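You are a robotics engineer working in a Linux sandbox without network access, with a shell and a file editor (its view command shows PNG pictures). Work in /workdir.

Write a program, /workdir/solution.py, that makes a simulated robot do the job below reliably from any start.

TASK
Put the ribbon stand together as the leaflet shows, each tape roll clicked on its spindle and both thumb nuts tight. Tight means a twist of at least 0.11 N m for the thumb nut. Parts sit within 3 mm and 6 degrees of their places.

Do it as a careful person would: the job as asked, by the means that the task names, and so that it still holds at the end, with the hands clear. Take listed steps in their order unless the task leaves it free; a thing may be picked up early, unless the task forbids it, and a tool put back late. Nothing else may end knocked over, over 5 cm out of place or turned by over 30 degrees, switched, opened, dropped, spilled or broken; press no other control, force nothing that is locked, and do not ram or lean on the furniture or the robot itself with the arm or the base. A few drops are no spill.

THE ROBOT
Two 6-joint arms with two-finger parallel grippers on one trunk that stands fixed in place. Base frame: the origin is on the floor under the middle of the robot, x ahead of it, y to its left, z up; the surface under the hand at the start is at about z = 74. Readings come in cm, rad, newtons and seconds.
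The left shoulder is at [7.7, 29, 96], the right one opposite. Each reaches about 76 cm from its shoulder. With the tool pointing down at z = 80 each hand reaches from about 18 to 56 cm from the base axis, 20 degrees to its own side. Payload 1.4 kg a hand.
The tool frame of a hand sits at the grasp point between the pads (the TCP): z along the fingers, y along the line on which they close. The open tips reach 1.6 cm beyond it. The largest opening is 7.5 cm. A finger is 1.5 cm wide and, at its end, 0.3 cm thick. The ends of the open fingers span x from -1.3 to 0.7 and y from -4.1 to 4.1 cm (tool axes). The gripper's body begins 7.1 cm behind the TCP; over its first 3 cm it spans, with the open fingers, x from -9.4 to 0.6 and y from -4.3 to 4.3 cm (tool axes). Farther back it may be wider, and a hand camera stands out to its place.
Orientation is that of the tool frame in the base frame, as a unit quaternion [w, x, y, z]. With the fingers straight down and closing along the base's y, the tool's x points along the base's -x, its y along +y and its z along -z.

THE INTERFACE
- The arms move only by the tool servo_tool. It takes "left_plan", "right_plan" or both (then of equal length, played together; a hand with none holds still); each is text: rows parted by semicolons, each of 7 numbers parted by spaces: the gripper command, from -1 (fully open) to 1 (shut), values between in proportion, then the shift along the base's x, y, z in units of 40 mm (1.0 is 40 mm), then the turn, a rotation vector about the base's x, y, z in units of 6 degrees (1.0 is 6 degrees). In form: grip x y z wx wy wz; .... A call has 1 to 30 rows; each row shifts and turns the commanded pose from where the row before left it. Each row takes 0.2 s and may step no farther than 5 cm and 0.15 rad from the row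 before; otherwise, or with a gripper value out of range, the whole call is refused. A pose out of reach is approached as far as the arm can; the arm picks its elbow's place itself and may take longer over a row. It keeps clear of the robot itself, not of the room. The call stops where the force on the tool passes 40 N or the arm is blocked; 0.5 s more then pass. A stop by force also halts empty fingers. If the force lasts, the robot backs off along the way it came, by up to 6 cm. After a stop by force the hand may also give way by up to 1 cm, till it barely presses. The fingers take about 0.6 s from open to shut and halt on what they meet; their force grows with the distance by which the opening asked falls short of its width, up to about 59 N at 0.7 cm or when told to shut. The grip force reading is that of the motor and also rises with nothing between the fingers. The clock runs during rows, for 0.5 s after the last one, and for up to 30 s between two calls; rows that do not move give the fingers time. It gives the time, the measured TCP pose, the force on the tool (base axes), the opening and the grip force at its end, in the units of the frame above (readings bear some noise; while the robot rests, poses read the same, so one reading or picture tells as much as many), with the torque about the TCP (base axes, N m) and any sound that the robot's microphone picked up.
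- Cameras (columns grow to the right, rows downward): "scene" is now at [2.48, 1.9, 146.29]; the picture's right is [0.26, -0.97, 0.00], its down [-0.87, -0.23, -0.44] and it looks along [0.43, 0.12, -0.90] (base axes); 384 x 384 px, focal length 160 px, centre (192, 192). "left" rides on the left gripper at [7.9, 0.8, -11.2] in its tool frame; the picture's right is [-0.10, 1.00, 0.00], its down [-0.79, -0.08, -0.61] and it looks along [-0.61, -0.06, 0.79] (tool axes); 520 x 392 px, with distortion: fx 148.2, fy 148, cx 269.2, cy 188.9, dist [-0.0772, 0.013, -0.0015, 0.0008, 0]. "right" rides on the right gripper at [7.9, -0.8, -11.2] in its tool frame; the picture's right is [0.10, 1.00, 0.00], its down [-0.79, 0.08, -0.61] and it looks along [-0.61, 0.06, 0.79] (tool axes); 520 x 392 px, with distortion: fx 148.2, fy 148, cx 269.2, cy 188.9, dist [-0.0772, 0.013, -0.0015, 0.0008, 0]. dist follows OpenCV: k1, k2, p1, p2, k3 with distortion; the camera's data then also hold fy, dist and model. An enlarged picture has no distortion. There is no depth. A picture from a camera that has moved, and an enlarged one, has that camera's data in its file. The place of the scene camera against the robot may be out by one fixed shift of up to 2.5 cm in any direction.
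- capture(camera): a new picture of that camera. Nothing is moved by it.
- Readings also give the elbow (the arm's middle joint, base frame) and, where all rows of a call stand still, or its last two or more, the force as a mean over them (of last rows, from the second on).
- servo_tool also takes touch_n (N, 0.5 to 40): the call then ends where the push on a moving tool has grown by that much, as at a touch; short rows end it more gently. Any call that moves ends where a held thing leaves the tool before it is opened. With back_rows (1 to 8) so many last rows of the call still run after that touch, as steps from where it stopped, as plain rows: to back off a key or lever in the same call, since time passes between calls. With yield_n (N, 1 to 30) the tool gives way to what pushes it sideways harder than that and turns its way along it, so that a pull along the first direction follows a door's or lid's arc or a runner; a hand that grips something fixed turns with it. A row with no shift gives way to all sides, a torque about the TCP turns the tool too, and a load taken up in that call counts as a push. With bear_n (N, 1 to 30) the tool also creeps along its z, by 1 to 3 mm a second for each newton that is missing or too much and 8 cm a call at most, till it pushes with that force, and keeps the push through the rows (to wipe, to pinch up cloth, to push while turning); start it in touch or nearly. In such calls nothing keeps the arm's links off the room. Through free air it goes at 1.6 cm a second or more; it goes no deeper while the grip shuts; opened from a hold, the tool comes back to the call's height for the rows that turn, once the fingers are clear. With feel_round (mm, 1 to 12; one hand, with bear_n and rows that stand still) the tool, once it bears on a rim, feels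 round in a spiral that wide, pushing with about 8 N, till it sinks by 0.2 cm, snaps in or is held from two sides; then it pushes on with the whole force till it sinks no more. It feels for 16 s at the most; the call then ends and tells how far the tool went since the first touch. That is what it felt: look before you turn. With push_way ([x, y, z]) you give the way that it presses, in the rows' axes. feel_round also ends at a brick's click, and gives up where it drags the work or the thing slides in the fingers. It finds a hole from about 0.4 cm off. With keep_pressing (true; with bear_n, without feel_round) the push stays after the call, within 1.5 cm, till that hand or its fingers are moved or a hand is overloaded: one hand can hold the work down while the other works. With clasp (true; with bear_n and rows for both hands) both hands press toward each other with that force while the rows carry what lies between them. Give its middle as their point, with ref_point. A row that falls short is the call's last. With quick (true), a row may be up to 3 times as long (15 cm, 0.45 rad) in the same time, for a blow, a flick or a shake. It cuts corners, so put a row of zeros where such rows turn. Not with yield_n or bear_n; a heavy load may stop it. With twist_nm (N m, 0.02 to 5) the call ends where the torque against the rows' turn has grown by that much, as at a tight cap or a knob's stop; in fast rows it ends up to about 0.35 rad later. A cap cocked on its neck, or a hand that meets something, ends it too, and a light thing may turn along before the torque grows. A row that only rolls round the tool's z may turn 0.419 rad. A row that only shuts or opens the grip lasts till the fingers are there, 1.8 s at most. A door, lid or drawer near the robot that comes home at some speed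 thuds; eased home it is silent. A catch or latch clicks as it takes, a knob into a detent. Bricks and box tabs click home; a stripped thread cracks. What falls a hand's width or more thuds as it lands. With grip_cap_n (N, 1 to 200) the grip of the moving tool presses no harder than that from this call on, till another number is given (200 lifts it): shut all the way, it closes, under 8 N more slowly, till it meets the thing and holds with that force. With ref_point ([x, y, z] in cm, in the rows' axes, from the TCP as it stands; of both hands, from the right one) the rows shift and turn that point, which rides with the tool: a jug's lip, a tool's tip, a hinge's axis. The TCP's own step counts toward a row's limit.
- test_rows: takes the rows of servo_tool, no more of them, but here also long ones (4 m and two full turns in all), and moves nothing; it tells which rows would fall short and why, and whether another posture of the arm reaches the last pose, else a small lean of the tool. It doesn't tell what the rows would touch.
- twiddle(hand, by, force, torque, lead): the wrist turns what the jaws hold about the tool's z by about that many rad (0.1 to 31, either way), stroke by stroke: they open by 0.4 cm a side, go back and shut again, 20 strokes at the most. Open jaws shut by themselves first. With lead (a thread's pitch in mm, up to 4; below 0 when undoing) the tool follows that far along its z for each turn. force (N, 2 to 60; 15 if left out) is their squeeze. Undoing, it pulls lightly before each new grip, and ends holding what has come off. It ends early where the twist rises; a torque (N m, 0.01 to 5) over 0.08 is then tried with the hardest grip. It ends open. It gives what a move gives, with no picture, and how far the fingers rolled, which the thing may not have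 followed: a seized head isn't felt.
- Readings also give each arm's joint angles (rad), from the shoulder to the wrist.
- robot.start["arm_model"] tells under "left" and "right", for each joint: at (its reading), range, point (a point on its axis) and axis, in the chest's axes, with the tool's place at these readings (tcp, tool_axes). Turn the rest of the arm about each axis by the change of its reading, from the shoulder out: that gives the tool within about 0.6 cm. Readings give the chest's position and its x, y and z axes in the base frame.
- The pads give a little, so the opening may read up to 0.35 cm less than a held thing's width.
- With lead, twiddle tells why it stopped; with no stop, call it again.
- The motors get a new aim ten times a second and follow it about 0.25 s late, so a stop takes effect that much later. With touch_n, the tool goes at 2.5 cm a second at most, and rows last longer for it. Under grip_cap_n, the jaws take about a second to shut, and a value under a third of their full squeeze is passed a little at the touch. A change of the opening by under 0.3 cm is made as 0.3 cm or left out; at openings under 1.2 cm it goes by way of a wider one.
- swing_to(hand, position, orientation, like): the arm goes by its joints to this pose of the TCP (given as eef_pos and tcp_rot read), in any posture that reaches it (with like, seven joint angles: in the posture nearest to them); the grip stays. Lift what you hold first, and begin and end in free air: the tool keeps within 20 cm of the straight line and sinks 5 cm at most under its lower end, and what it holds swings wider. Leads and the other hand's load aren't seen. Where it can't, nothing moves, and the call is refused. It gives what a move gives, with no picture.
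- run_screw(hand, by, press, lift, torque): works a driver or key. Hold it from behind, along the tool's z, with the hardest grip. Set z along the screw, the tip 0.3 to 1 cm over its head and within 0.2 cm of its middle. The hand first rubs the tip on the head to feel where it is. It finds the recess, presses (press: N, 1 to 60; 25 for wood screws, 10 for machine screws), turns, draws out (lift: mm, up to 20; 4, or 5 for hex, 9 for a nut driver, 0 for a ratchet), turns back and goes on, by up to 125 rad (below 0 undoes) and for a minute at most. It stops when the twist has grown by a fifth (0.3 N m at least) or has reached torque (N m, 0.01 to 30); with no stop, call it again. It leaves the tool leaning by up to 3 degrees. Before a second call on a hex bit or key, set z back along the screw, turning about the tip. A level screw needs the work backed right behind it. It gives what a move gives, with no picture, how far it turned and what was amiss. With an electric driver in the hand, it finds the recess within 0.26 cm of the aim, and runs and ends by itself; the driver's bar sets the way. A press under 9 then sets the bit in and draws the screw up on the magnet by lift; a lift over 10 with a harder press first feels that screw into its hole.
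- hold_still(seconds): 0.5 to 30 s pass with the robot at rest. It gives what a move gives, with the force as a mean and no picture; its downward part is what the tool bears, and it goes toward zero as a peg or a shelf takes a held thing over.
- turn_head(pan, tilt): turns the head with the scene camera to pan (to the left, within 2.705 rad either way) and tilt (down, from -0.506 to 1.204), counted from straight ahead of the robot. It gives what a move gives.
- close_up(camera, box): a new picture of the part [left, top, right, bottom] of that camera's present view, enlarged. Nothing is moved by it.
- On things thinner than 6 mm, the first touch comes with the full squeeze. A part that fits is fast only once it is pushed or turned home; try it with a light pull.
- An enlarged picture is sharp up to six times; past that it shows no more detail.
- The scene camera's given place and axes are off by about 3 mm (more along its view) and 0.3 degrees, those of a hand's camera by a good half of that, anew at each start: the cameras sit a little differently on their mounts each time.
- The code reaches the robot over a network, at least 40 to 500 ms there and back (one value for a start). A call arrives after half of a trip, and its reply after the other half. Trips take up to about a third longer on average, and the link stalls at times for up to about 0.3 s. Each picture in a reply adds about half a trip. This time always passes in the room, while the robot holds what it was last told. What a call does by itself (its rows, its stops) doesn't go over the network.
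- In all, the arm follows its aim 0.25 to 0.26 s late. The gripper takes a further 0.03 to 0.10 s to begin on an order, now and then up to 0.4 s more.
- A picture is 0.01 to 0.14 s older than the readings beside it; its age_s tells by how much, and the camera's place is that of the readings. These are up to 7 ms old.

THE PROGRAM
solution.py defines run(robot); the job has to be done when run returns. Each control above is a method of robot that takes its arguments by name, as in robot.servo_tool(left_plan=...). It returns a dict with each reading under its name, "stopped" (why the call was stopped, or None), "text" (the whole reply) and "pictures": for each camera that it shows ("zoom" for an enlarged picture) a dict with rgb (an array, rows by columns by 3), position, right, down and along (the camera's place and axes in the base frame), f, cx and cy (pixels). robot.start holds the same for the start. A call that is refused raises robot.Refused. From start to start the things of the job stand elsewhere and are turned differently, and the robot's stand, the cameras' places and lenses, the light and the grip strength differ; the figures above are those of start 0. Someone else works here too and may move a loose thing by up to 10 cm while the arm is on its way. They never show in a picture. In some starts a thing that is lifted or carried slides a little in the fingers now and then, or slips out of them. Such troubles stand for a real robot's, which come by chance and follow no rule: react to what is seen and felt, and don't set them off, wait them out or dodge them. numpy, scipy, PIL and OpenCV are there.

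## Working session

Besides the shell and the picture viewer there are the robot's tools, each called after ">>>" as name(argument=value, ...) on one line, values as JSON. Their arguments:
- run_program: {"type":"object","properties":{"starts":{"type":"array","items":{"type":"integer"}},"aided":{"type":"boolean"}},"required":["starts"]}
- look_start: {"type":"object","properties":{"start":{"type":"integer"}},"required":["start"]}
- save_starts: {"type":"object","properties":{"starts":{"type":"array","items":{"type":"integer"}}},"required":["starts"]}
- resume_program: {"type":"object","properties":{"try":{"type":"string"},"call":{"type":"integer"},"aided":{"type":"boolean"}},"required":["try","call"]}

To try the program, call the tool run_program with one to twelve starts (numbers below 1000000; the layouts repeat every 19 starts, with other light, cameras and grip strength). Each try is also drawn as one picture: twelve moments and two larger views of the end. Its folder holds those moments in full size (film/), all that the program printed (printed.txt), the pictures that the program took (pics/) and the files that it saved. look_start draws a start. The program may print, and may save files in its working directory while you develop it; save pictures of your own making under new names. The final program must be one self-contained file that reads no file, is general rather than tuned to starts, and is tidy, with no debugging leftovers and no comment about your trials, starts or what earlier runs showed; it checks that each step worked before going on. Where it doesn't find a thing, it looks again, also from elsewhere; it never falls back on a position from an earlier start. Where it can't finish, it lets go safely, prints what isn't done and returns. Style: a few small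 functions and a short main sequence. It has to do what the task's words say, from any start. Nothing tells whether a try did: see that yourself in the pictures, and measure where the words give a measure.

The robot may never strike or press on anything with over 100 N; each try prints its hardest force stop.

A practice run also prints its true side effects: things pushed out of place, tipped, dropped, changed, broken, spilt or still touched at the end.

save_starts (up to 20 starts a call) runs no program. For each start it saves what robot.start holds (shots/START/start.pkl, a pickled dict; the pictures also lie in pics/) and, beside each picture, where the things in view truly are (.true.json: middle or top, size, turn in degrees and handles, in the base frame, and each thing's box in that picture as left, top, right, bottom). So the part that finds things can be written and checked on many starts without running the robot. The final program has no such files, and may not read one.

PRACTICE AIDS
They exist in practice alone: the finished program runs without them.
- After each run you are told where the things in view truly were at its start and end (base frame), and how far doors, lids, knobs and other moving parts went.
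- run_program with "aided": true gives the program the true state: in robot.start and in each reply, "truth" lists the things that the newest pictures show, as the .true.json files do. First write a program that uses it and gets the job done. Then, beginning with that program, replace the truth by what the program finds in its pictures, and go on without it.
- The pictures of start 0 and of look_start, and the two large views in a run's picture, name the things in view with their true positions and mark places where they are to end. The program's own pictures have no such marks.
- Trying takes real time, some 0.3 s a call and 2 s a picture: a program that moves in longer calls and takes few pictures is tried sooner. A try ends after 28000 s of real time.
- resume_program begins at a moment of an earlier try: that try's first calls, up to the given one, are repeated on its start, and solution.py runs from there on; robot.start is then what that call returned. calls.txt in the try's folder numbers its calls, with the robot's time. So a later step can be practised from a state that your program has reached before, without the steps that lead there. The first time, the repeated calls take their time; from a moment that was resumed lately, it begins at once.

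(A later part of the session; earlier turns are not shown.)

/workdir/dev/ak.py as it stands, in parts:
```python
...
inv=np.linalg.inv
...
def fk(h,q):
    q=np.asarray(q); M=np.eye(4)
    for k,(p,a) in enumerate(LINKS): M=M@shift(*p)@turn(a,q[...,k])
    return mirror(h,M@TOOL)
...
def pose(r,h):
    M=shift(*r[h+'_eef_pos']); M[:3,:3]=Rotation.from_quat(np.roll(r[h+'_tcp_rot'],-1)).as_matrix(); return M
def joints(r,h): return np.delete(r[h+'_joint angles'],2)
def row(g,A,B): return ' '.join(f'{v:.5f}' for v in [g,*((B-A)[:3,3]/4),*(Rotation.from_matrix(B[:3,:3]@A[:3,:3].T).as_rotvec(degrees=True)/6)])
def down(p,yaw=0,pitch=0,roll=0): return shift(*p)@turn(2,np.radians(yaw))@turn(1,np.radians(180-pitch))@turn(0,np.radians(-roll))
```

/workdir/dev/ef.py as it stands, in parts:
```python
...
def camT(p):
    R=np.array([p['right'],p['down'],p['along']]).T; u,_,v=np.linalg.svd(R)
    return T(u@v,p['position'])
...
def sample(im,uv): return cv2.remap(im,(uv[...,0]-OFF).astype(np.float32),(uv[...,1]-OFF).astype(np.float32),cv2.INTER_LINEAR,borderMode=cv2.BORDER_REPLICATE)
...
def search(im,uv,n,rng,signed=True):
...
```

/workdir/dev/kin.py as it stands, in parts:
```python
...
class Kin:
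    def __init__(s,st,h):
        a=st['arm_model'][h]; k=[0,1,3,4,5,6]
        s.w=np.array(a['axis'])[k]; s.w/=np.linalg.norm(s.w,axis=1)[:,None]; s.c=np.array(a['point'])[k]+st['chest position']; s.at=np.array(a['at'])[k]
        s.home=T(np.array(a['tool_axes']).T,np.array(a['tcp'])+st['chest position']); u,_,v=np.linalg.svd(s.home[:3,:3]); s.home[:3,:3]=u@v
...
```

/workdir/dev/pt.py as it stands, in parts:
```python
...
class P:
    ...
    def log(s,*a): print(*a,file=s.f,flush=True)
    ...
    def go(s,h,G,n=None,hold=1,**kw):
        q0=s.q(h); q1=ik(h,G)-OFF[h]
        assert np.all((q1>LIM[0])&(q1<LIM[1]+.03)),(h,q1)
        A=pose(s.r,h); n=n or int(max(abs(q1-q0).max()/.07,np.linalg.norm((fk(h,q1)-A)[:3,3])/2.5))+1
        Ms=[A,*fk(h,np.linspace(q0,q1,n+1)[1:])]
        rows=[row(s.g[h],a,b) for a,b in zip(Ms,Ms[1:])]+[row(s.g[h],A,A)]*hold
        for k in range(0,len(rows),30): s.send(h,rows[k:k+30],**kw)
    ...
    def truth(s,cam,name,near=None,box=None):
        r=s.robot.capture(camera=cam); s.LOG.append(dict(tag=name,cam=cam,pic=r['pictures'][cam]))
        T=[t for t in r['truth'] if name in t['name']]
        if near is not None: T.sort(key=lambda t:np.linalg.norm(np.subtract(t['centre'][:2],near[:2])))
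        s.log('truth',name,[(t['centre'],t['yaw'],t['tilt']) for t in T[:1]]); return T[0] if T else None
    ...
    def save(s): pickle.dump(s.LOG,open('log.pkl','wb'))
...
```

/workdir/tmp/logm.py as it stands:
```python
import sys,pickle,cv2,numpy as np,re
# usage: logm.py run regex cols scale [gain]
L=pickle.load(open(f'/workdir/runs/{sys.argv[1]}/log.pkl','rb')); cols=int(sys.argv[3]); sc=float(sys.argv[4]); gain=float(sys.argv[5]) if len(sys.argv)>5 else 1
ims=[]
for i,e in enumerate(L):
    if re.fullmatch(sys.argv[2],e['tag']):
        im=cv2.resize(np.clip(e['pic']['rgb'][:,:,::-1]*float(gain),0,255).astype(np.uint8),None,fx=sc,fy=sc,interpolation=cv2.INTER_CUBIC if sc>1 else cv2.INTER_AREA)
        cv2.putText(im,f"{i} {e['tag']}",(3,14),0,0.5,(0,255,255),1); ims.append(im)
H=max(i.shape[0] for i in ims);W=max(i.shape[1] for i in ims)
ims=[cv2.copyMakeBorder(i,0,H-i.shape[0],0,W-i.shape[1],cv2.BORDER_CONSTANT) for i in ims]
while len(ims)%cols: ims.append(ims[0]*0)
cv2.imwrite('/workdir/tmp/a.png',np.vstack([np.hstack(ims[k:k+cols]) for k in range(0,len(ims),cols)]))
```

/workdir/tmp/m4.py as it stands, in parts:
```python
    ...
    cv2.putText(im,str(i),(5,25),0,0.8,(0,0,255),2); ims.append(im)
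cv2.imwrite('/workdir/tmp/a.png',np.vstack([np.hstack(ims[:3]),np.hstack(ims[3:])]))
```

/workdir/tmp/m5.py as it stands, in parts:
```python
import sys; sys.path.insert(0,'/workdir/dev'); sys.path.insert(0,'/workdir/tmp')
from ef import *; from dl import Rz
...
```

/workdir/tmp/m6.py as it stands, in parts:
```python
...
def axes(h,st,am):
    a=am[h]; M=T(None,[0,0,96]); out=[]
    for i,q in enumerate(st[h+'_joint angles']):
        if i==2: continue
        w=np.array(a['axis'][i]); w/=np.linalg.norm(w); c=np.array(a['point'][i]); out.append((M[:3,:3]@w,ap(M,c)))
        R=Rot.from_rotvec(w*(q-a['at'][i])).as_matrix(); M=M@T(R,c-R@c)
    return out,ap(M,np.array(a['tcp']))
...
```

```bash
cd /workdir; cat > tmp/g.py <<'E'
import sys,pickle,cv2; sys.path.insert(0,'/workdir/dev')
from ak import *; from ef import camT,pix,ap,sample
OFF=np.radians([0.4,-0.25,0.9,-1.7,0.32,-0.45])
L=pickle.load(open('/workdir/runs/011_start6/log.pkl','rb')); out=[]
for i,ax,c in ((13,0,0.),(11,1,-3.),(15,1,-3)):
    e=L[i]; q=joints(e['state'],'left'); M=inv(camT(e['pic']))@fk('left',q+OFF); s=20
    a,b=np.meshgrid(np.arange(-15,13,1/s),np.arange(-26,4,1/s)); P=np.stack([a,0*a+c,b] if ax==0 else [0*a+c,a,b],-1)
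    im=np.clip(sample(e['pic']['rgb'],pix(e['pic'],ap(M,P)))[...,::-1]*1.5,0,255).astype(np.uint8)
    for k in range(-15,13,5): cv2.line(im,((k+15)*s,0),((k+15)*s,600),(0,255,255),1); cv2.putText(im,str(k),((k+15)*s+2,595),0,.5,(0,0,255))
    for k in range(-25,4,5): cv2.line(im,(0,(k+26)*s),(600,(k+26)*s),(0,255,255),1); cv2.putText(im,str(k),(2,(k+26)*s),0,.5,(0,0,255))
    out.append(im); print(inv(M)[:3,3])
cv2.imwrite('/workdir/tmp/a.png',np.hstack(out))
E
python3 tmp/g.py
```

```text
[ -4.17605331 -43.52393205   4.86843106]
[ -2.75317617  -4.90764449 -44.26199178]
[ 37.03719941 -28.64030549 -28.40033085]
```

View /workdir/tmp/a.png

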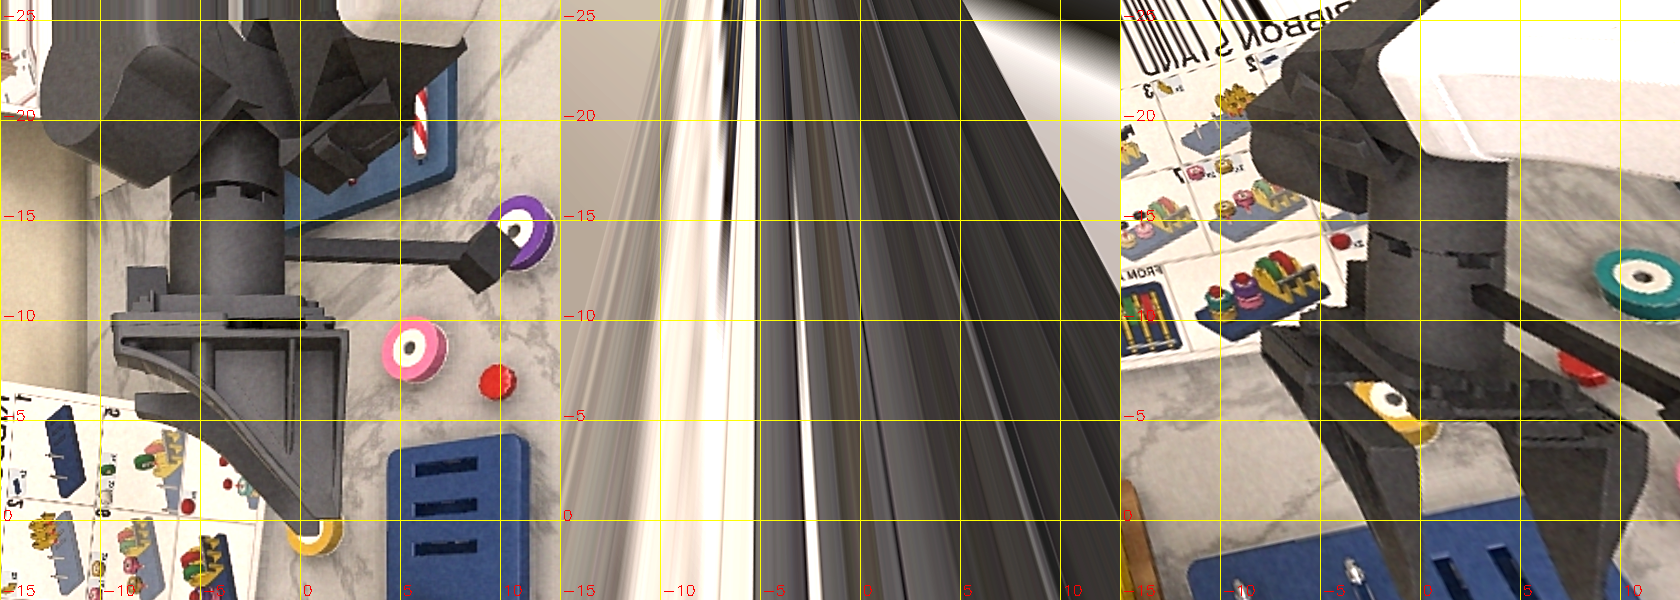

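```bash
cd /workdir
cat > tmp/col.py <<'E'
import sys,pickle,cv2; sys.path.insert(0,'/workdir/dev')
from ak import *; from ef import camT,pix,ap,sample
np.set_printoptions(precision=2,suppress=True,linewidth=170)
ims=[];S={}
for k in list(range(19))+[1000]:
    L=pickle.load(open((f'runs/005_start{k}' if k<10 else f'runs/008_start{k}')+'/log.pkl','rb'))
    X,Y=np.meshgrid(np.arange(84,10,-1/3),np.arange(66,-50,-1/3),indexing='ij'); P=np.stack([X,Y,0*X+76],-1)
    im=None
    for e in L[:8]:
        p=e['pic']; uv=pix(p,ap(inv(camT(p)),P)); s=sample(p['rgb'],uv); ok=((uv>1)&(uv<383)).all(-1)
        im=s if im is None else np.where(ok[...,None],s,im)
    f=im.astype(np.float32); c=f[60:170,60:200].reshape(-1,3); c=c[np.ptp(c,axis=1)<.3*c.max(1)]; w=np.median(c,0)
    g=f/w; hsv=cv2.cvtColor(g.astype(np.float32),cv2.COLOR_RGB2HSV)
    ims.append(np.clip(g*140,0,255).astype(np.uint8)[...,::-1]); print(k,w,end='; ')
    for t in L[0]['truth']:
        n=t['name'].split()[0]; x,y,_=t['centre']
        m=(np.hypot(X-x,Y-y)<(6 if n=='ribbon' else 4))&(hsv[...,1]>.3)
        if n in('tear','tape','spacer'): m&=hsv[...,0]<60; n='wood'
        if m.sum()>5: S.setdefault(n,[]).append(np.median(np.c_[(hsv[m][:,0]+30)%360-30,hsv[m][:,1:]],0))
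for n,v in S.items(): print(n,np.min(v,0),np.median(v,0),np.max(v,0))
cv2.imwrite('tmp/a.png',np.vstack([np.hstack(ims[k:k+4]) for k in range(0,20,4)]))
E
python3 tmp/col.py
```

```text
0 [155. 150. 139.]; 1 [137. 128. 118.]; 2 [154. 151. 143.]; 3 [129. 123. 120.]; 4 [137. 134. 131.]; 5 [126. 125. 117.]; 6 [133. 123. 114.]; 7 [115. 118. 117.]; 8 [149. 136. 124.]; 9 [135. 125. 112.]; 10 [138. 123. 106.]; 11 [160. 150. 144.]; 12 [135. 128. 125.]; 13 [136. 121. 110.]; 14 [138. 124. 113.]; 15 [130. 125. 119.]; 16 [164. 163. 156.]; 17 [147. 139. 131.]; 18 [129. 128. 125.]; 1000 [159. 154. 151.]; ribbon [221.01   0.55   0.67] [221.57   0.57   0.73] [222.27   0.59   0.76]
stand [30.54  0.53  0.55] [35.36  0.67  0.65] [46.4   0.92  0.84]
wood [28.92  0.44  0.63] [30.39  0.48  0.82] [32.45  0.52  0.93]
pink [-25.45   0.44   1.24] [-24.16   0.46   1.35] [-22.12   0.48   1.49]
gold [42.69  0.62  1.1 ] [44.13  0.66  1.25] [45.16  0.71  1.33]
purple [265.05   0.54   0.8 ] [266.66   0.56   0.94] [268.64   0.6    1.03]
teal [183.07   0.62   0.8 ] [185.02   0.66   0.89] [186.26   0.71   0.98]
red [1.55 0.72 0.98] [2.1  0.76 1.13] [2.44 0.78 1.28]
green [123.51   0.52   0.57] [128.73   0.55   0.83] [130.61   0.57   0.92]
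thumb [1.67 0.66 0.88] [2.35 0.75 1.12] [3.5  0.79 1.17]
```

View /workdir/tmp/a.png

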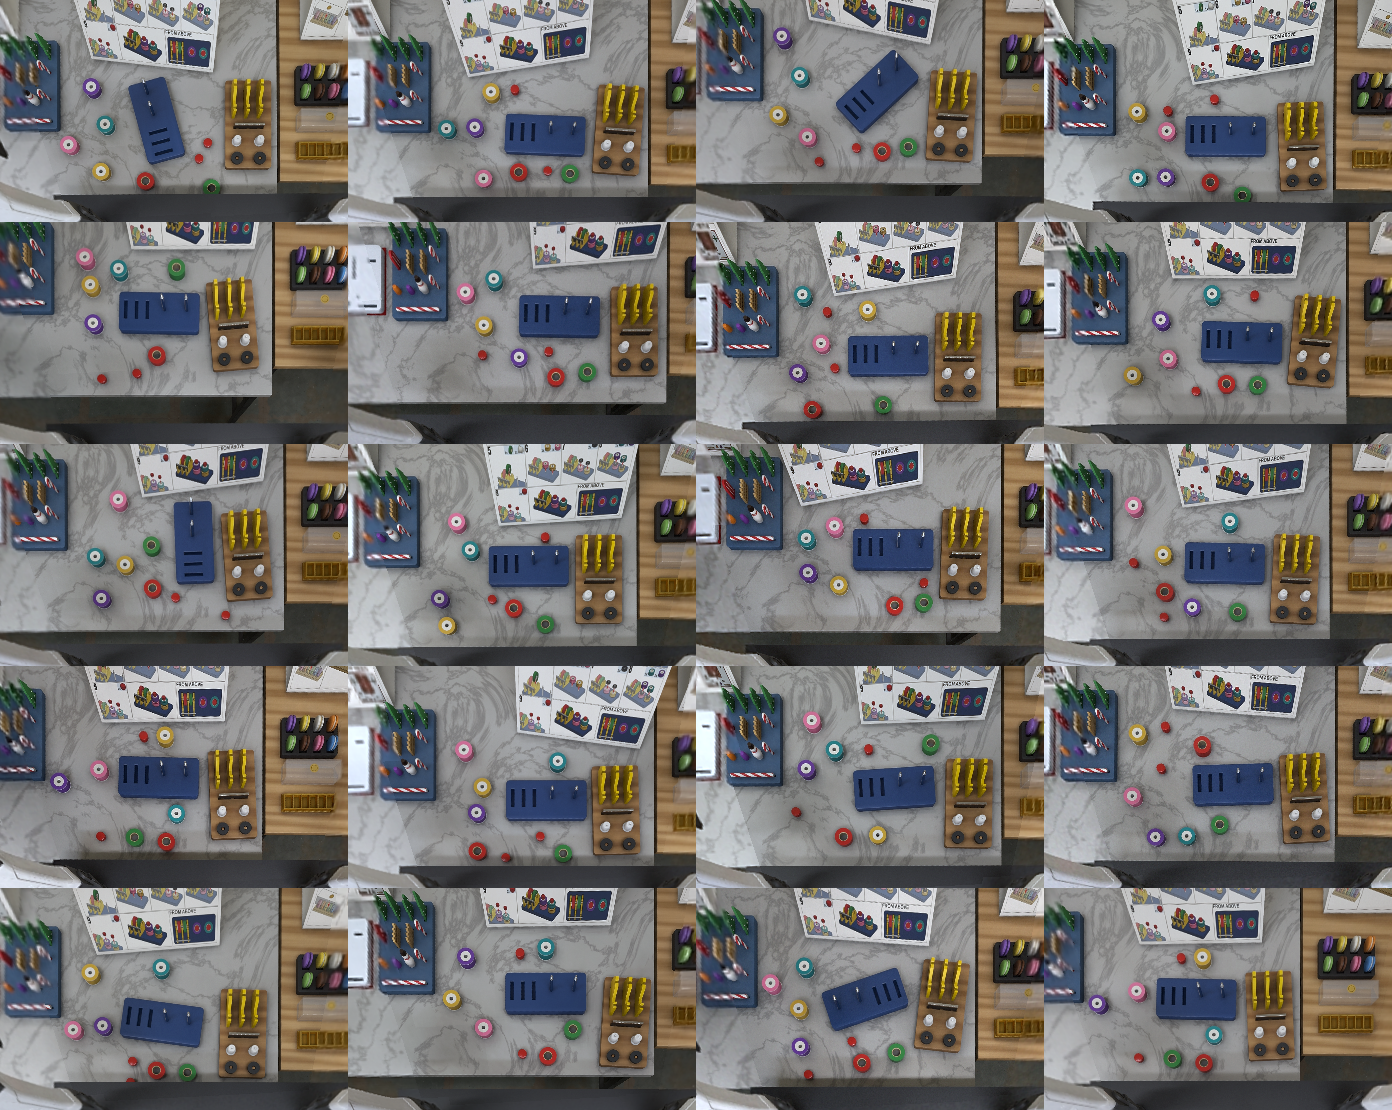

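```bash
cd /workdir; cat > solution.py <<'E'
import sys,time; sys.path.insert(0,'/workdir/dev')
from pt import *
import re
def run(robot):
    p=P(robot)
    try: test(p)
    finally: p.save()
def test(p):
    p.go('left',down([22,50,100])); h='right'
    for y,yaw,pitch in((0,0,0),(0,90,0),(0,-40,-25),(-20,0,0),(-20,90,0),(-20,0,-25),(-20,140,0)):
        out=[]
        for z in (75.8,79,82,86,90):
            A=pose(p.r,h); Ms=[A,down([33,y,z],yaw,pitch)]+[down([32-k*.75,y,z],yaw,pitch) for k in range(28)]
            t=p.robot.test_rows(right_plan=';'.join(row(0,a,b) for a,b in zip(Ms,Ms[1:])))['text']; m=re.search(r'\(row (\d+): ([^;]*)',t)
            out.append((z,32-(int(m[1])-2)*.75,m[2][-12:]) if m else t[:20])
        p.log(y,yaw,pitch,out)
    p.go(h,down([35,-5,88],100,35)); p.truth(h,'base')
E
```

```text
(no output)
```

>>> run_program(starts=[6], aided=true)

```text
start 6: the program ran to its end; ended at 15 s after 38 calls; force stops 0; side effects: none; picture: runs/028_start6/film.png
truly, at the start (base frame, cm): ribbon stand base middle [40.5, 1.0, 78.3], turned -90.0 degrees; stand cheek middle [47.3, -17.5, 77.7], turned -91.0 degrees; stand cheek middle [47.3, -21.7, 77.7], turned -91.0 degrees; stand cheek middle [47.2, -25.9, 77.7], turned -91.0 degrees; tear bar middle [38.7, -22.6, 76.5], turned -91.0 degrees; tape spindle middle [33.9, -18.5, 77.0], turned -91.0 degrees; tape spindle middle [33.8, -26.0, 77.0], turned -91.0 degrees; pink ribbon spool middle [44.6, 23.5, 75.1], turned 146.0 degrees; gold ribbon spool middle [55.8, 7.8, 75.1], turned 173.0 degrees; purple ribbon spool middle [34.7, 31.4, 75.1], turned 113.0 degrees; teal ribbon spool middle [60.9, 29.7, 75.1], turned -2.0 degrees; spacer ring middle [27.9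, -18.4, 77.0], turned -91.0 degrees; spacer ring middle [27.8, -25.9, 77.0], turned -91.0 degrees; red tape roll middle [22.4, 26.8, 74.9], turned -89.0 degrees; green tape roll middle [23.8, 2.8, 74.9], turned -83.0 degrees; thumb nut middle [36.5, 19.2, 74.9], turned 82.0 degrees
truly, at the end (base frame, cm): ribbon stand base middle [40.5, 1.0, 78.3], turned -90.0 degrees; stand cheek middle [47.3, -17.5, 77.7], turned -91.0 degrees; stand cheek middle [47.3, -21.7, 77.7], turned -91.0 degrees; stand cheek middle [47.2, -25.9, 77.7], turned -91.0 degrees; tear bar middle [38.7, -22.6, 76.5], turned -91.0 degrees; tape spindle middle [33.9, -18.5, 77.0], turned -91.0 degrees; tape spindle middle [33.8, -26.0, 77.0], turned -91.0 degrees; pink ribbon spool middle [44.6, 23.5, 75.1], turned 146.0 degrees; gold ribbon spool middle [55.8, 7.8, 75.1], turned 173.0 degrees; purple ribbon spool middle [34.7, 31.4, 75.1], turned 113.0 degrees; teal ribbon spool middle [60.9, 29.7, 75.1], turned -2.0 degrees; spacer ring middle [27.9, -18.4, 77.0], turned -91.0 degrees; spacer ring middle [27.8, -25.9, 77.0], turned -91.0 degrees; red tape roll middle [22.4, 26.8, 74.9], turned -89.0 degrees; green tape roll middle [23.8, 2.8, 74.9], turned -83.0 degrees; thumb nut middle [36.5, 19.2, 74.9], turned 82.0 degrees
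```

```bash
cd /workdir; cat runs/028*/out.txt | cut -c1-230; python3 tmp/logm.py 028_start6 'base' 1 1.5 1.5
```

```text
0 0 0 [(75.8, 16.25, "robot's body"), (79, 16.25, "robot's body"), (82, 16.25, "robot's body"), (86, 16.25, "robot's body"), 'every row is in reac']
0 90 0 [(75.8, 22.25, "robot's body"), (79, 22.25, "robot's body"), (82, 21.5, "robot's body"), (86, 20.0, "robot's body"), 'every row is in reac']
0 -40 -25 [(75.8, 18.5, "robot's body"), (79, 19.25, "robot's body"), (82, 19.25, "robot's body"), (86, 19.25, "robot's body"), 'every row is in reac']
-20 0 0 [(75.8, 18.5, "robot's body"), (79, 16.25, "robot's body"), (82, 16.25, "robot's body"), (86, 16.25, "robot's body"), (90, 11.75, "robot's body")]
-20 90 0 [(75.8, 22.25, "robot's body"), (79, 22.25, "robot's body"), (82, 21.5, "robot's body"), (86, 20.0, "robot's body"), (90, 11.75, "robot's body")]
-20 0 -25 [(75.8, 14.75, "robot's body"), (79, 16.25, "robot's body"), (82, 17.0, "robot's body"), (86, 17.0, "robot's body"), 'every row is in reac']
-20 140 0 [(75.8, 26.75, "robot's body"), (79, 26.75, "robot's body"), (82, 23.75, "robot's body"), (86, 20.0, "robot's body"), (90, 14.0, "robot's body")]
truth base [([40.5, 1.0, 78.3], -90.0, 0)]
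```

View /workdir/tmp/a.png

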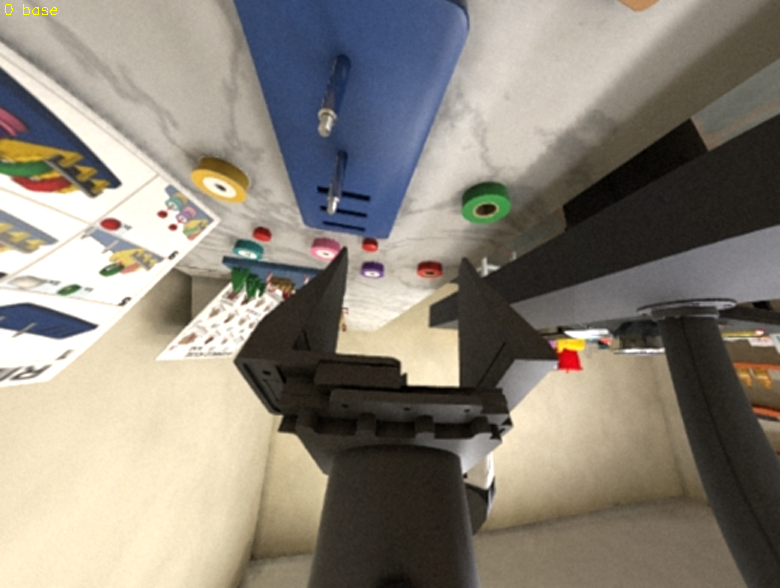

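```bash
cd /workdir
mkdir -p dev/src; cat > dev/src/1_geometry.py <<'E'
"""Puts the ribbon stand together as its leaflet shows. Lengths are in cm, angles in degrees, poses are 4 x 4."""
import cv2
import numpy as np
from numpy.linalg import inv, norm
from scipy.optimize import least_squares
from scipy.spatial import cKDTree
from scipy.spatial.transform import Rotation

X, Y, Z = 0, 1, 2
TABLE = 74.0


class Failed(Exception):
    """A step did not work."""


# ---------------------------------------------------------------- poses

def shift(x=0.0, y=0.0, z=0.0):
    pose = np.zeros(np.broadcast(x, y, z).shape + (4, 4)) + np.eye(4)
    pose[..., 0, 3], pose[..., 1, 3], pose[..., 2, 3] = x, y, z
    return pose


def turn(axis, angle):
    pose, angle, i, j = shift(np.zeros(np.shape(angle))), np.radians(angle), (axis + 1) % 3, (axis + 2) % 3
    pose[..., i, i] = pose[..., j, j] = np.cos(angle)
    pose[..., j, i], pose[..., i, j] = np.sin(angle), -np.sin(angle)
    return pose


def screw(step):
    """The pose for a shift and a rotation vector."""
    pose = shift(*step[:3])
    pose[:3, :3] = Rotation.from_rotvec(step[3:], degrees=True).as_matrix()
    return pose


def between(a, b):
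    """The shift and the rotation vector that lead from pose a to pose b."""
    return np.r_[(b - a)[:3, 3], Rotation.from_matrix(b[:3, :3] @ a[:3, :3].T).as_rotvec(degrees=True)]


def moved(pose, points):
    return points @ np.swapaxes(pose[..., :3, :3], -1, -2) + pose[..., None, :3, 3]


def heading(pose):
    return np.degrees(np.arctan2(pose[..., 1, 0], pose[..., 0, 0]))


def pointing_down(pitch=0.0):
    """A tool whose fingers point down and, by the pitch, toward +x. Its camera is on the -x side."""
    return turn(Y, 180 - np.asarray(pitch))


# ---------------------------------------------------------------- shapes

class Prism:
    """A counterclockwise outline drawn out along z. With no height it is a mere line on an upward face."""

    def __init__(self, outline, low, high, frame=np.eye(4)):
        self.outline, self.low, self.high, self.frame = np.array(outline, float), low, high, frame
        corners = np.c_[self.outline, np.zeros(len(outline))]
        sides = np.roll(corners, -1, 0) - corners
        up = np.array([0, 0, 1.0])
        normals = np.cross(sides, up) / norm(sides, axis=1)[:, None]
        edges = []
        for corner, side, normal, before in zip(corners, sides, normals, np.roll(normals, 1, 0)):
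            lines = [(corner + high * up, side, up, normal if high > low else up)]
            if high > low:
                lines += [(corner + low * up, side, -up, normal), (corner + low * up, (high - low) * up, before, normal)]
            for start, way, one, other in lines:
                count = int(norm(way) / 0.25) + 1
                edges += [(start + way * (k + 0.5) / count, way / norm(way), one, other) for k in range(count)]
        self.edges = moved_edges(frame, np.array(edges))

    def hides(self, eye, points):
        """Which of the points this prism hides from the eye."""
        eye, points = moved(inv(self.frame), eye[None]), moved(inv(self.frame), points)
        rays = points - eye
        ends = np.clip(np.sort((np.array([self.low, self.high]) - eye[0, 2]) / (rays[:, 2:] + 1e-9)), 0, 1)
        corner = self.outline - eye[0, :2]
        side = np.roll(corner, -1, 0) - corner
        across = rays[:, :1] * side[:, 1] - rays[:, 1:2] * side[:, 0] + 1e-12
        on_ray = (corner[:, 0] * side[:, 1] - corner[:, 1] * side[:, 0]) / across
        on_side = (corner[:, 0] * rays[:, 1:2] - corner[:, 1] * rays[:, :1]) / across
        beyond = (on_side >= 0) & (on_side < 1) & (on_ray > ends[:, :1])
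        return (ends[:, 0] < ends[:, 1]) & ((beyond.sum(1) % 2 == 1) | (beyond & (on_ray < ends[:, 1:])).any(1))


def moved_edges(pose, edges):
    """An edge sample holds a point, the edge's direction and the normals of the two faces that meet there."""
    edges = edges @ pose[:3, :3].T
    edges[:, 0] += pose[:3, 3]
    return edges


def circle(radius, count=48):
    angles = np.linspace(0, 2 * np.pi, count, endpoint=False)
    return np.c_[np.cos(angles), np.sin(angles)] * np.reshape(radius, (-1, 1))


def rectangle(x, y):
    return np.array([(x, y), (-x, y), (-x, -y), (x, -y)])


def rounded(x, y, radius):
    arc = circle(radius, 24)
    return np.vstack([np.roll(arc, -6 * k, 0)[:7] + corner for k, corner in enumerate(rectangle(x - radius, y - radius))])


def rings(height, *radii, frame=np.eye(4)):
    return [Prism(circle(radius), height, height, frame) for radius in radii]


def spindle_shape(z):
    return [Prism(circle(r), z + low, z + high) for r, low, high in
            ((0.275, -0.5, 0), (1.6, 0, 0.25), (1.25, 0.25, 2.2), (0.275, 2.3, 2.8))]


UPRIGHT = turn(X, 90)
SLOTS, POSTS, ROW = (-11.2, -7.6, -4.0), (1.8, 9.3), 0.5
PLATE, POST_TOP, TRAY_TOP = 2.2, 8.6, 1.8
CHEEK = [(-3, -1.2), (3, -1.2), (3, 0), (4.7, 0), (4.3, 3.2), (2.7, 5.1), (1.85, 5.1), (1.65, 4.9), (1.65, 4.0), (0.95, 4.0),
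         (0.95, 4.9), (0.75, 5.1), (-0.15, 5.1), (-2.3, 2.7), (-4.2, 2.7), (-4.6, 4.3), (-5.0, 4.3), (-5.2, 4.1), (-5.2, 3.3),
         (-6.0, 3.3), (-6.0, 4.1), (-6.2, 4.3), (-6.5, 4.3), (-6.5, 0), (-3, 0)]
BAR_NOTCH = [(-0.78, 0), (-0.58, 0.2), (-0.58, 1.05), (0.58, 1.05), (0.58, 0.2), (0.78, 0)]
BAR = [(-4.9, 0), *((x + u, v) for x in (-3.6, 0, 3.6) for u, v in BAR_NOTCH), (4.9, 0), (4.9, 3), (-4.9, 3)]
ROLL = [Prism(circle(2.9), 0, 1.9), *rings(1.9, 1.47), *rings(0, 1.47, frame=turn(X, 180))]
SHAPES = {
    "base": [Prism(rounded(13.46, 6.46, 1.2), 0.2, PLATE),
             *(Prism(rectangle(0.67, 3.17) + (x, ROW), PLATE, PLATE) for x in SLOTS),
             *(Prism(circle(r) + (x, ROW), low, high) for x in POSTS for r, low, high in ((0.5, PLATE, 7.3), (0.3, 7.4, POST_TOP)))],
    "tray": [Prism(rounded(7, 15, 1.0), 0, TRAY_TOP)],
    "cheek": [Prism(CHEEK, -0.5, 0.5, UPRIGHT)],
    "bar": [Prism(BAR, -0.3, 0.3, UPRIGHT)],
    "spindle": spindle_shape(0),
    "roll": ROLL,
    "reel": ROLL + spindle_shape(-0.25),
    "spool": [Prism(circle(2.85), 0, 2.2), *rings(2.2, 1.68, 0.62)],
    "ring": [Prism(circle(2.0), 0, 0.8), *rings(0.8, 0.62), *rings(0, 0.62, frame=turn(X, 180))],
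    "nut": [Prism(circle(np.tile([1.5, 1.41, 1.37, 1.41], 12)), 0, 1.7)],
}


class Part:
    """A thing of the job. The parts that ride on it move with it."""

    def __init__(self, name, kind, pose=np.eye(4)):
        self.name, self.kind, self.pose, self.riders = name, kind, pose, []

    def move_to(self, pose):
        for rider in self.riders:
            rider.move_to(pose @ inv(self.pose) @ rider.pose)
        self.pose = pose

    def edges(self):
        """Its own and its riders' edge samples, in its own frame."""
        return np.vstack([prism.edges for prism in SHAPES[self.kind]] +
                         [moved_edges(inv(self.pose) @ rider.pose, rider.edges()) for rider in self.riders])

    def solids(self, pose):
        """Its own and its riders' solid prisms with their poses, if it stood at this pose."""
        return [(prism, pose) for prism in SHAPES[self.kind] if prism.high > prism.low] + \
               [solid for rider in self.riders for solid in rider.solids(pose @ inv(self.pose) @ rider.pose)]

E
cat > dev/src/2_vision.py <<'E'

# ---------------------------------------------------------------- measuring in pictures

def camera_pose(picture):
    pose = shift(*picture["position"])
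    pose[:3, :3] = Rotation.from_matrix(np.c_[picture["right"], picture["down"], picture["along"]]).as_matrix()
    return pose


def sample(image, pixels):
    u, v = np.moveaxis(np.float32(pixels - 0.5), -1, 0)
    return cv2.remap(image, u, v, cv2.INTER_LINEAR)


class View:
    """An undistorted picture, the pose of its camera, and the direction of the edges in it."""

    def __init__(self, picture, pose):
        self.rgb, self.pose = np.float32(picture["rgb"]), pose
        self.focal, self.centre = picture["f"], np.array([picture["cx"], picture["cy"]])
        tones = cv2.GaussianBlur(np.sqrt(self.rgb + 8), (0, 0), 1.0)
        tones += tones - tones.mean(2, keepdims=True)
        du, dv = cv2.Sobel(tones, -1, 1, 0), cv2.Sobel(tones, -1, 0, 1)
        uu, vv, uv = (du * du).sum(2), (dv * dv).sum(2), (du * dv).sum(2)
        self.grain = np.dstack([uu - vv, 2 * uv]) / (uu + vv + 6 * np.median(uu + vv) + 0.3)[..., None]

    def pixels(self, points, pose=np.eye(4)):
        local = moved(inv(self.pose) @ pose, points)
        return self.centre + self.focal * local[..., :2] / np.maximum(local[..., 2:], 0.1)

    def shows(self, pixels, border=4):
        return ((pixels > border) & (pixels < np.array(self.rgb.shape[1::-1]) - border)).all(-1)

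    def visible(self, edges, pose, solids):
        """An even choice of the edge samples that show in this picture if their part stands at this pose."""
        points, _, one, other = np.swapaxes(moved_edges(pose, edges), 0, 1)
        eye, pixels, bend = self.pose[:3, 3], self.pixels(points), (one * other).sum(1)
        front = [((eye - points) * normal).sum(1) > 0 for normal in (one, other)]
        keep = np.flatnonzero(self.shows(pixels) & ((front[0] ^ front[1]) | front[0] & ((bend < 0.8) | (bend > 0.9999))))
        keep = keep[np.unique(pixels[keep] // 5 @ (1, 1000), return_index=True)[1]]
        for prism, place in solids:
            lifted = points[keep] + 0.04 * (one + other)[keep]
            keep = keep[~prism.hides(inv(place)[:3] @ self.pose[:, 3], moved(inv(place), lifted))]
        return edges[keep]

    def traces(self, edges, poses):
        """Where the samples fall at the first pose, their normals, and their shifts toward the other poses."""
        pixels = self.pixels(edges[:, 0], poses)
        ways = self.pixels(edges[:, 0] + 0.01 * edges[:, 1], poses[0]) - pixels[0]
        return pixels[0], ways[:, ::-1] * (1, -1) / (norm(ways, axis=1)[:, None] + 1e-9), pixels[1:] - pixels[0]

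    def agreement(self, pixels, normals, blur):
        """How well edges with these normals agree with the picture at these pixels, from -1 to 1."""
        doubled = np.c_[normals[:, 0] ** 2 - normals[:, 1] ** 2, 2 * normals[:, 0] * normals[:, 1]]
        return np.einsum("sni,ni->sn", sample(cv2.GaussianBlur(self.grain, (0, 0), blur), pixels), np.float32(doubled))

    def nearest_edges(self, pixels, normals, reach):
        """How far along each normal the picture's edge lies, and how much to trust it."""
        steps = np.arange(-reach - 2, reach + 2.1, 0.5)
        lines = pixels + steps[:, None, None] * normals
        colours = sum(sample(self.rgb, lines + side * normals[:, ::-1] * (1, -1)) for side in (-1.5, 0, 1.5))
        slopes = norm(colours[3:] + colours[2:-1] - colours[1:-2] - colours[:-3], axis=2)
        steps, each = steps[1:-2] + 0.25, np.arange(len(pixels))
        peaks = (slopes[1:-1] >= slopes[2:]) & (slopes[1:-1] >= slopes[:-2])
        best = 1 + (peaks * slopes[1:-1] * np.exp(-(steps[1:-1, None] / reach) ** 2)).argmax(0)
        before, peak, after = (slopes[best + k, each] for k in (-1, 0, 1))
        offsets = steps[best] + np.clip(0.25 * (before - after) / np.minimum(before - 2 * peak + after, -1e-6), -0.5, 0.5)
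        trust = self.agreement((pixels + offsets[:, None] * normals)[None], normals, 0.7)[0]
        return offsets, np.clip(trust, 0, 1) * peaks[best - 1, each]


def doubt(pose, *sources):
    """The spread of a pose in its own frame. A source is a frame with the spreads along and about its axes."""
    total = np.eye(6) * 1e-6
    for frame, spreads in sources:
        local = inv(pose) @ frame
        steps = np.array([between(np.eye(4), local @ screw(step) @ inv(local)) for step in 0.01 * np.diag(spreads)]) / 0.01
        total += steps.T @ steps
    return np.linalg.cholesky(total)


def fit(views, part, pose, spread, others=()):
    """Lays the part's edges on those in the pictures. Gives its pose and the share of its edges that were found."""
    edges, random, guess = part.edges(), np.random.default_rng(0), np.zeros(6)

    def visible():
        here = pose @ screw(spread @ guess)
        shown = [(view, view.visible(edges, here, part.solids(here) + list(others))) for view in views]
        return [(view, some) for view, some in shown if len(some) >= 15]

    def traces(shown):
        poses = np.array([pose @ screw(spread @ (guess + step)) for step in 0.01 * np.eye(7, 6, -1)])
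        for view, some in shown:
            pixels, normals, shifts = view.traces(some, poses)
            yield view, pixels, normals, shifts / 0.01, (shifts * normals).sum(2).T / 0.01

    scale, shown = np.inf, visible()
    while shown and scale > 2.5:
        lines = list(traces([(view, some[::len(some) // 200 + 1]) for view, some in shown]))
        slopes = np.vstack([line[4] for line in lines])
        effect = slopes.T @ slopes / len(slopes)
        steps = random.normal(size=(1500, 6)) @ np.linalg.cholesky(1.5 * inv(np.eye(6) + effect / scale ** 2)).T
        steps[0], scale = 0, min(scale, np.sqrt(np.trace(effect))) * 0.42
        scores = sum(view.agreement(pixels + np.tensordot(steps, shifts, 1), normals, np.clip(scale / 2, 1, 12)).sum(1)
                     for view, pixels, normals, shifts, _ in lines)
        guess += steps[np.argmax(scores / (scores.std() + 1e-9) - 0.08 * ((guess + steps) ** 2).sum(1))]
    shown, found = visible(), 0.0
    for reach in (5, 4, 3, 2, 2) if shown else ():
        lines = [(slopes, *view.nearest_edges(pixels, normals, reach)) for view, pixels, normals, _, slopes in traces(shown)]
        slopes, offsets, trust = (np.concatenate(column) for column in zip(*lines))
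        step = np.zeros(6)
        for _ in range(4):
            misses = offsets - slopes @ step
            weighted = slopes.T * trust / (1 + (3 * misses / reach) ** 2) * min(4, 300 / len(trust))
            step = np.linalg.solve(weighted @ slopes + np.eye(6), weighted @ offsets - guess)
        guess += step
        found = np.mean((trust > 0.3) & (abs(misses) < 1.5))
    return pose @ screw(spread @ guess), found

E
cat > dev/build.sh <<'E'
#!/bin/sh
cat /workdir/dev/src/*.py > /workdir/dev/main.py
E
chmod +x dev/build.sh; dev/build.sh
cat > dev/vis.py <<'E'
import cv2,numpy as np
def overlay(view,items,others=(),gain=1.3,sc=1,txt=''):
    im=cv2.resize(np.clip(view.rgb[...,::-1]*gain,0,255).astype(np.uint8),None,fx=sc,fy=sc,interpolation=cv2.INTER_CUBIC)
    for part,pose,col in items:
        e=view.visible(part.edges(),pose,part.solids(pose)+list(others))
        for u,v in view.pixels(e[:,0],pose)*sc-.5: cv2.circle(im,(int(round(u*4)),int(round(v*4))),3,col,-1,cv2.LINE_8,2)
    cv2.putText(im,txt,(3,14),0,.5,(0,255,255),1); return im
def montage(ims,cols,out='/workdir/tmp/a.png',sc=1):
    H=max(i.shape[0] for i in ims);W=max(i.shape[1] for i in ims)
    ims=[cv2.copyMakeBorder(i,0,H-i.shape[0],0,W-i.shape[1],cv2.BORDER_CONSTANT) for i in ims]
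    while len(ims)%cols: ims.append(ims[0]*0)
    m=np.vstack([np.hstack(ims[k:k+cols]) for k in range(0,len(ims),cols)])
    cv2.imwrite(out,m if sc==1 else cv2.resize(m,None,fx=sc,fy=sc,interpolation=cv2.INTER_AREA))
E
cat > tmp/t1.py <<'E'
import sys,pickle,time; sys.path.insert(0,'/workdir/dev')
from main import *; import ak; from vis import *
np.set_printoptions(precision=2,suppress=True,linewidth=170)
OFF={'left':np.radians([0.4,-0.25,0.9,-1.7,0.32,-0.45]),'right':np.radians([0.15,1.38,-0.84,1.54,2.23,-1.87])}
L=pickle.load(open('/workdir/runs/011_start6/log.pkl','rb')); ims=[]
for i,kind,P in ((3,'spool',shift(44.6,23.5,74)),(5,'nut',shift(36.5,19.2,74)),(7,'roll',shift(22.4,26.8,74)),(9,'base',shift(40.5,1,74)@turn(Z,-90)),(17,'cheek',shift(48.1,-25.9,75.8)@turn(Z,-1))):
    e=L[i]; h=e['cam']; q=ak.joints(e['state'],h); v=View(e['pic'],ak.fk(h,q+OFF[h])@inv(ak.fk(h,q))@camera_pose(e['pic']))
    part=Part(kind,kind,P); t=time.time()
    M,f=fit([v],part,P,doubt(P,(v.pose,[.3,.3,.3,.5,.5,.5]),(P,[.2,.2,0,0,0,10 if kind=='nut' else 1])))
    print(kind,between(P,M),f,time.time()-t); ims.append(overlay(v,[(part,M,(0,255,0))],sc=1.4))
montage(ims,3)
E
python3 tmp/t1.py
```

```text
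spool [ 0.07  0.01 -0.17  0.11 -0.7   0.27] 0.9375 0.05366039276123047
nut [ 0.12 -0.03  0.01 -2.2  -0.32 -7.93] 0.7843137254901961 0.031248092651367188
roll [-0.03  0.08 -0.2   0.08 -0.07  0.62] 0.8333333333333334 0.03267097473144531
base [-0.22 -0.17  0.21 -0.06  1.3   0.31] 0.8395061728395061 0.04449295997619629
cheek [-0.67 -0.91 -0.59 -0.78  0.3  -0.24] 0.6331877729257642 0.02270197868347168
```

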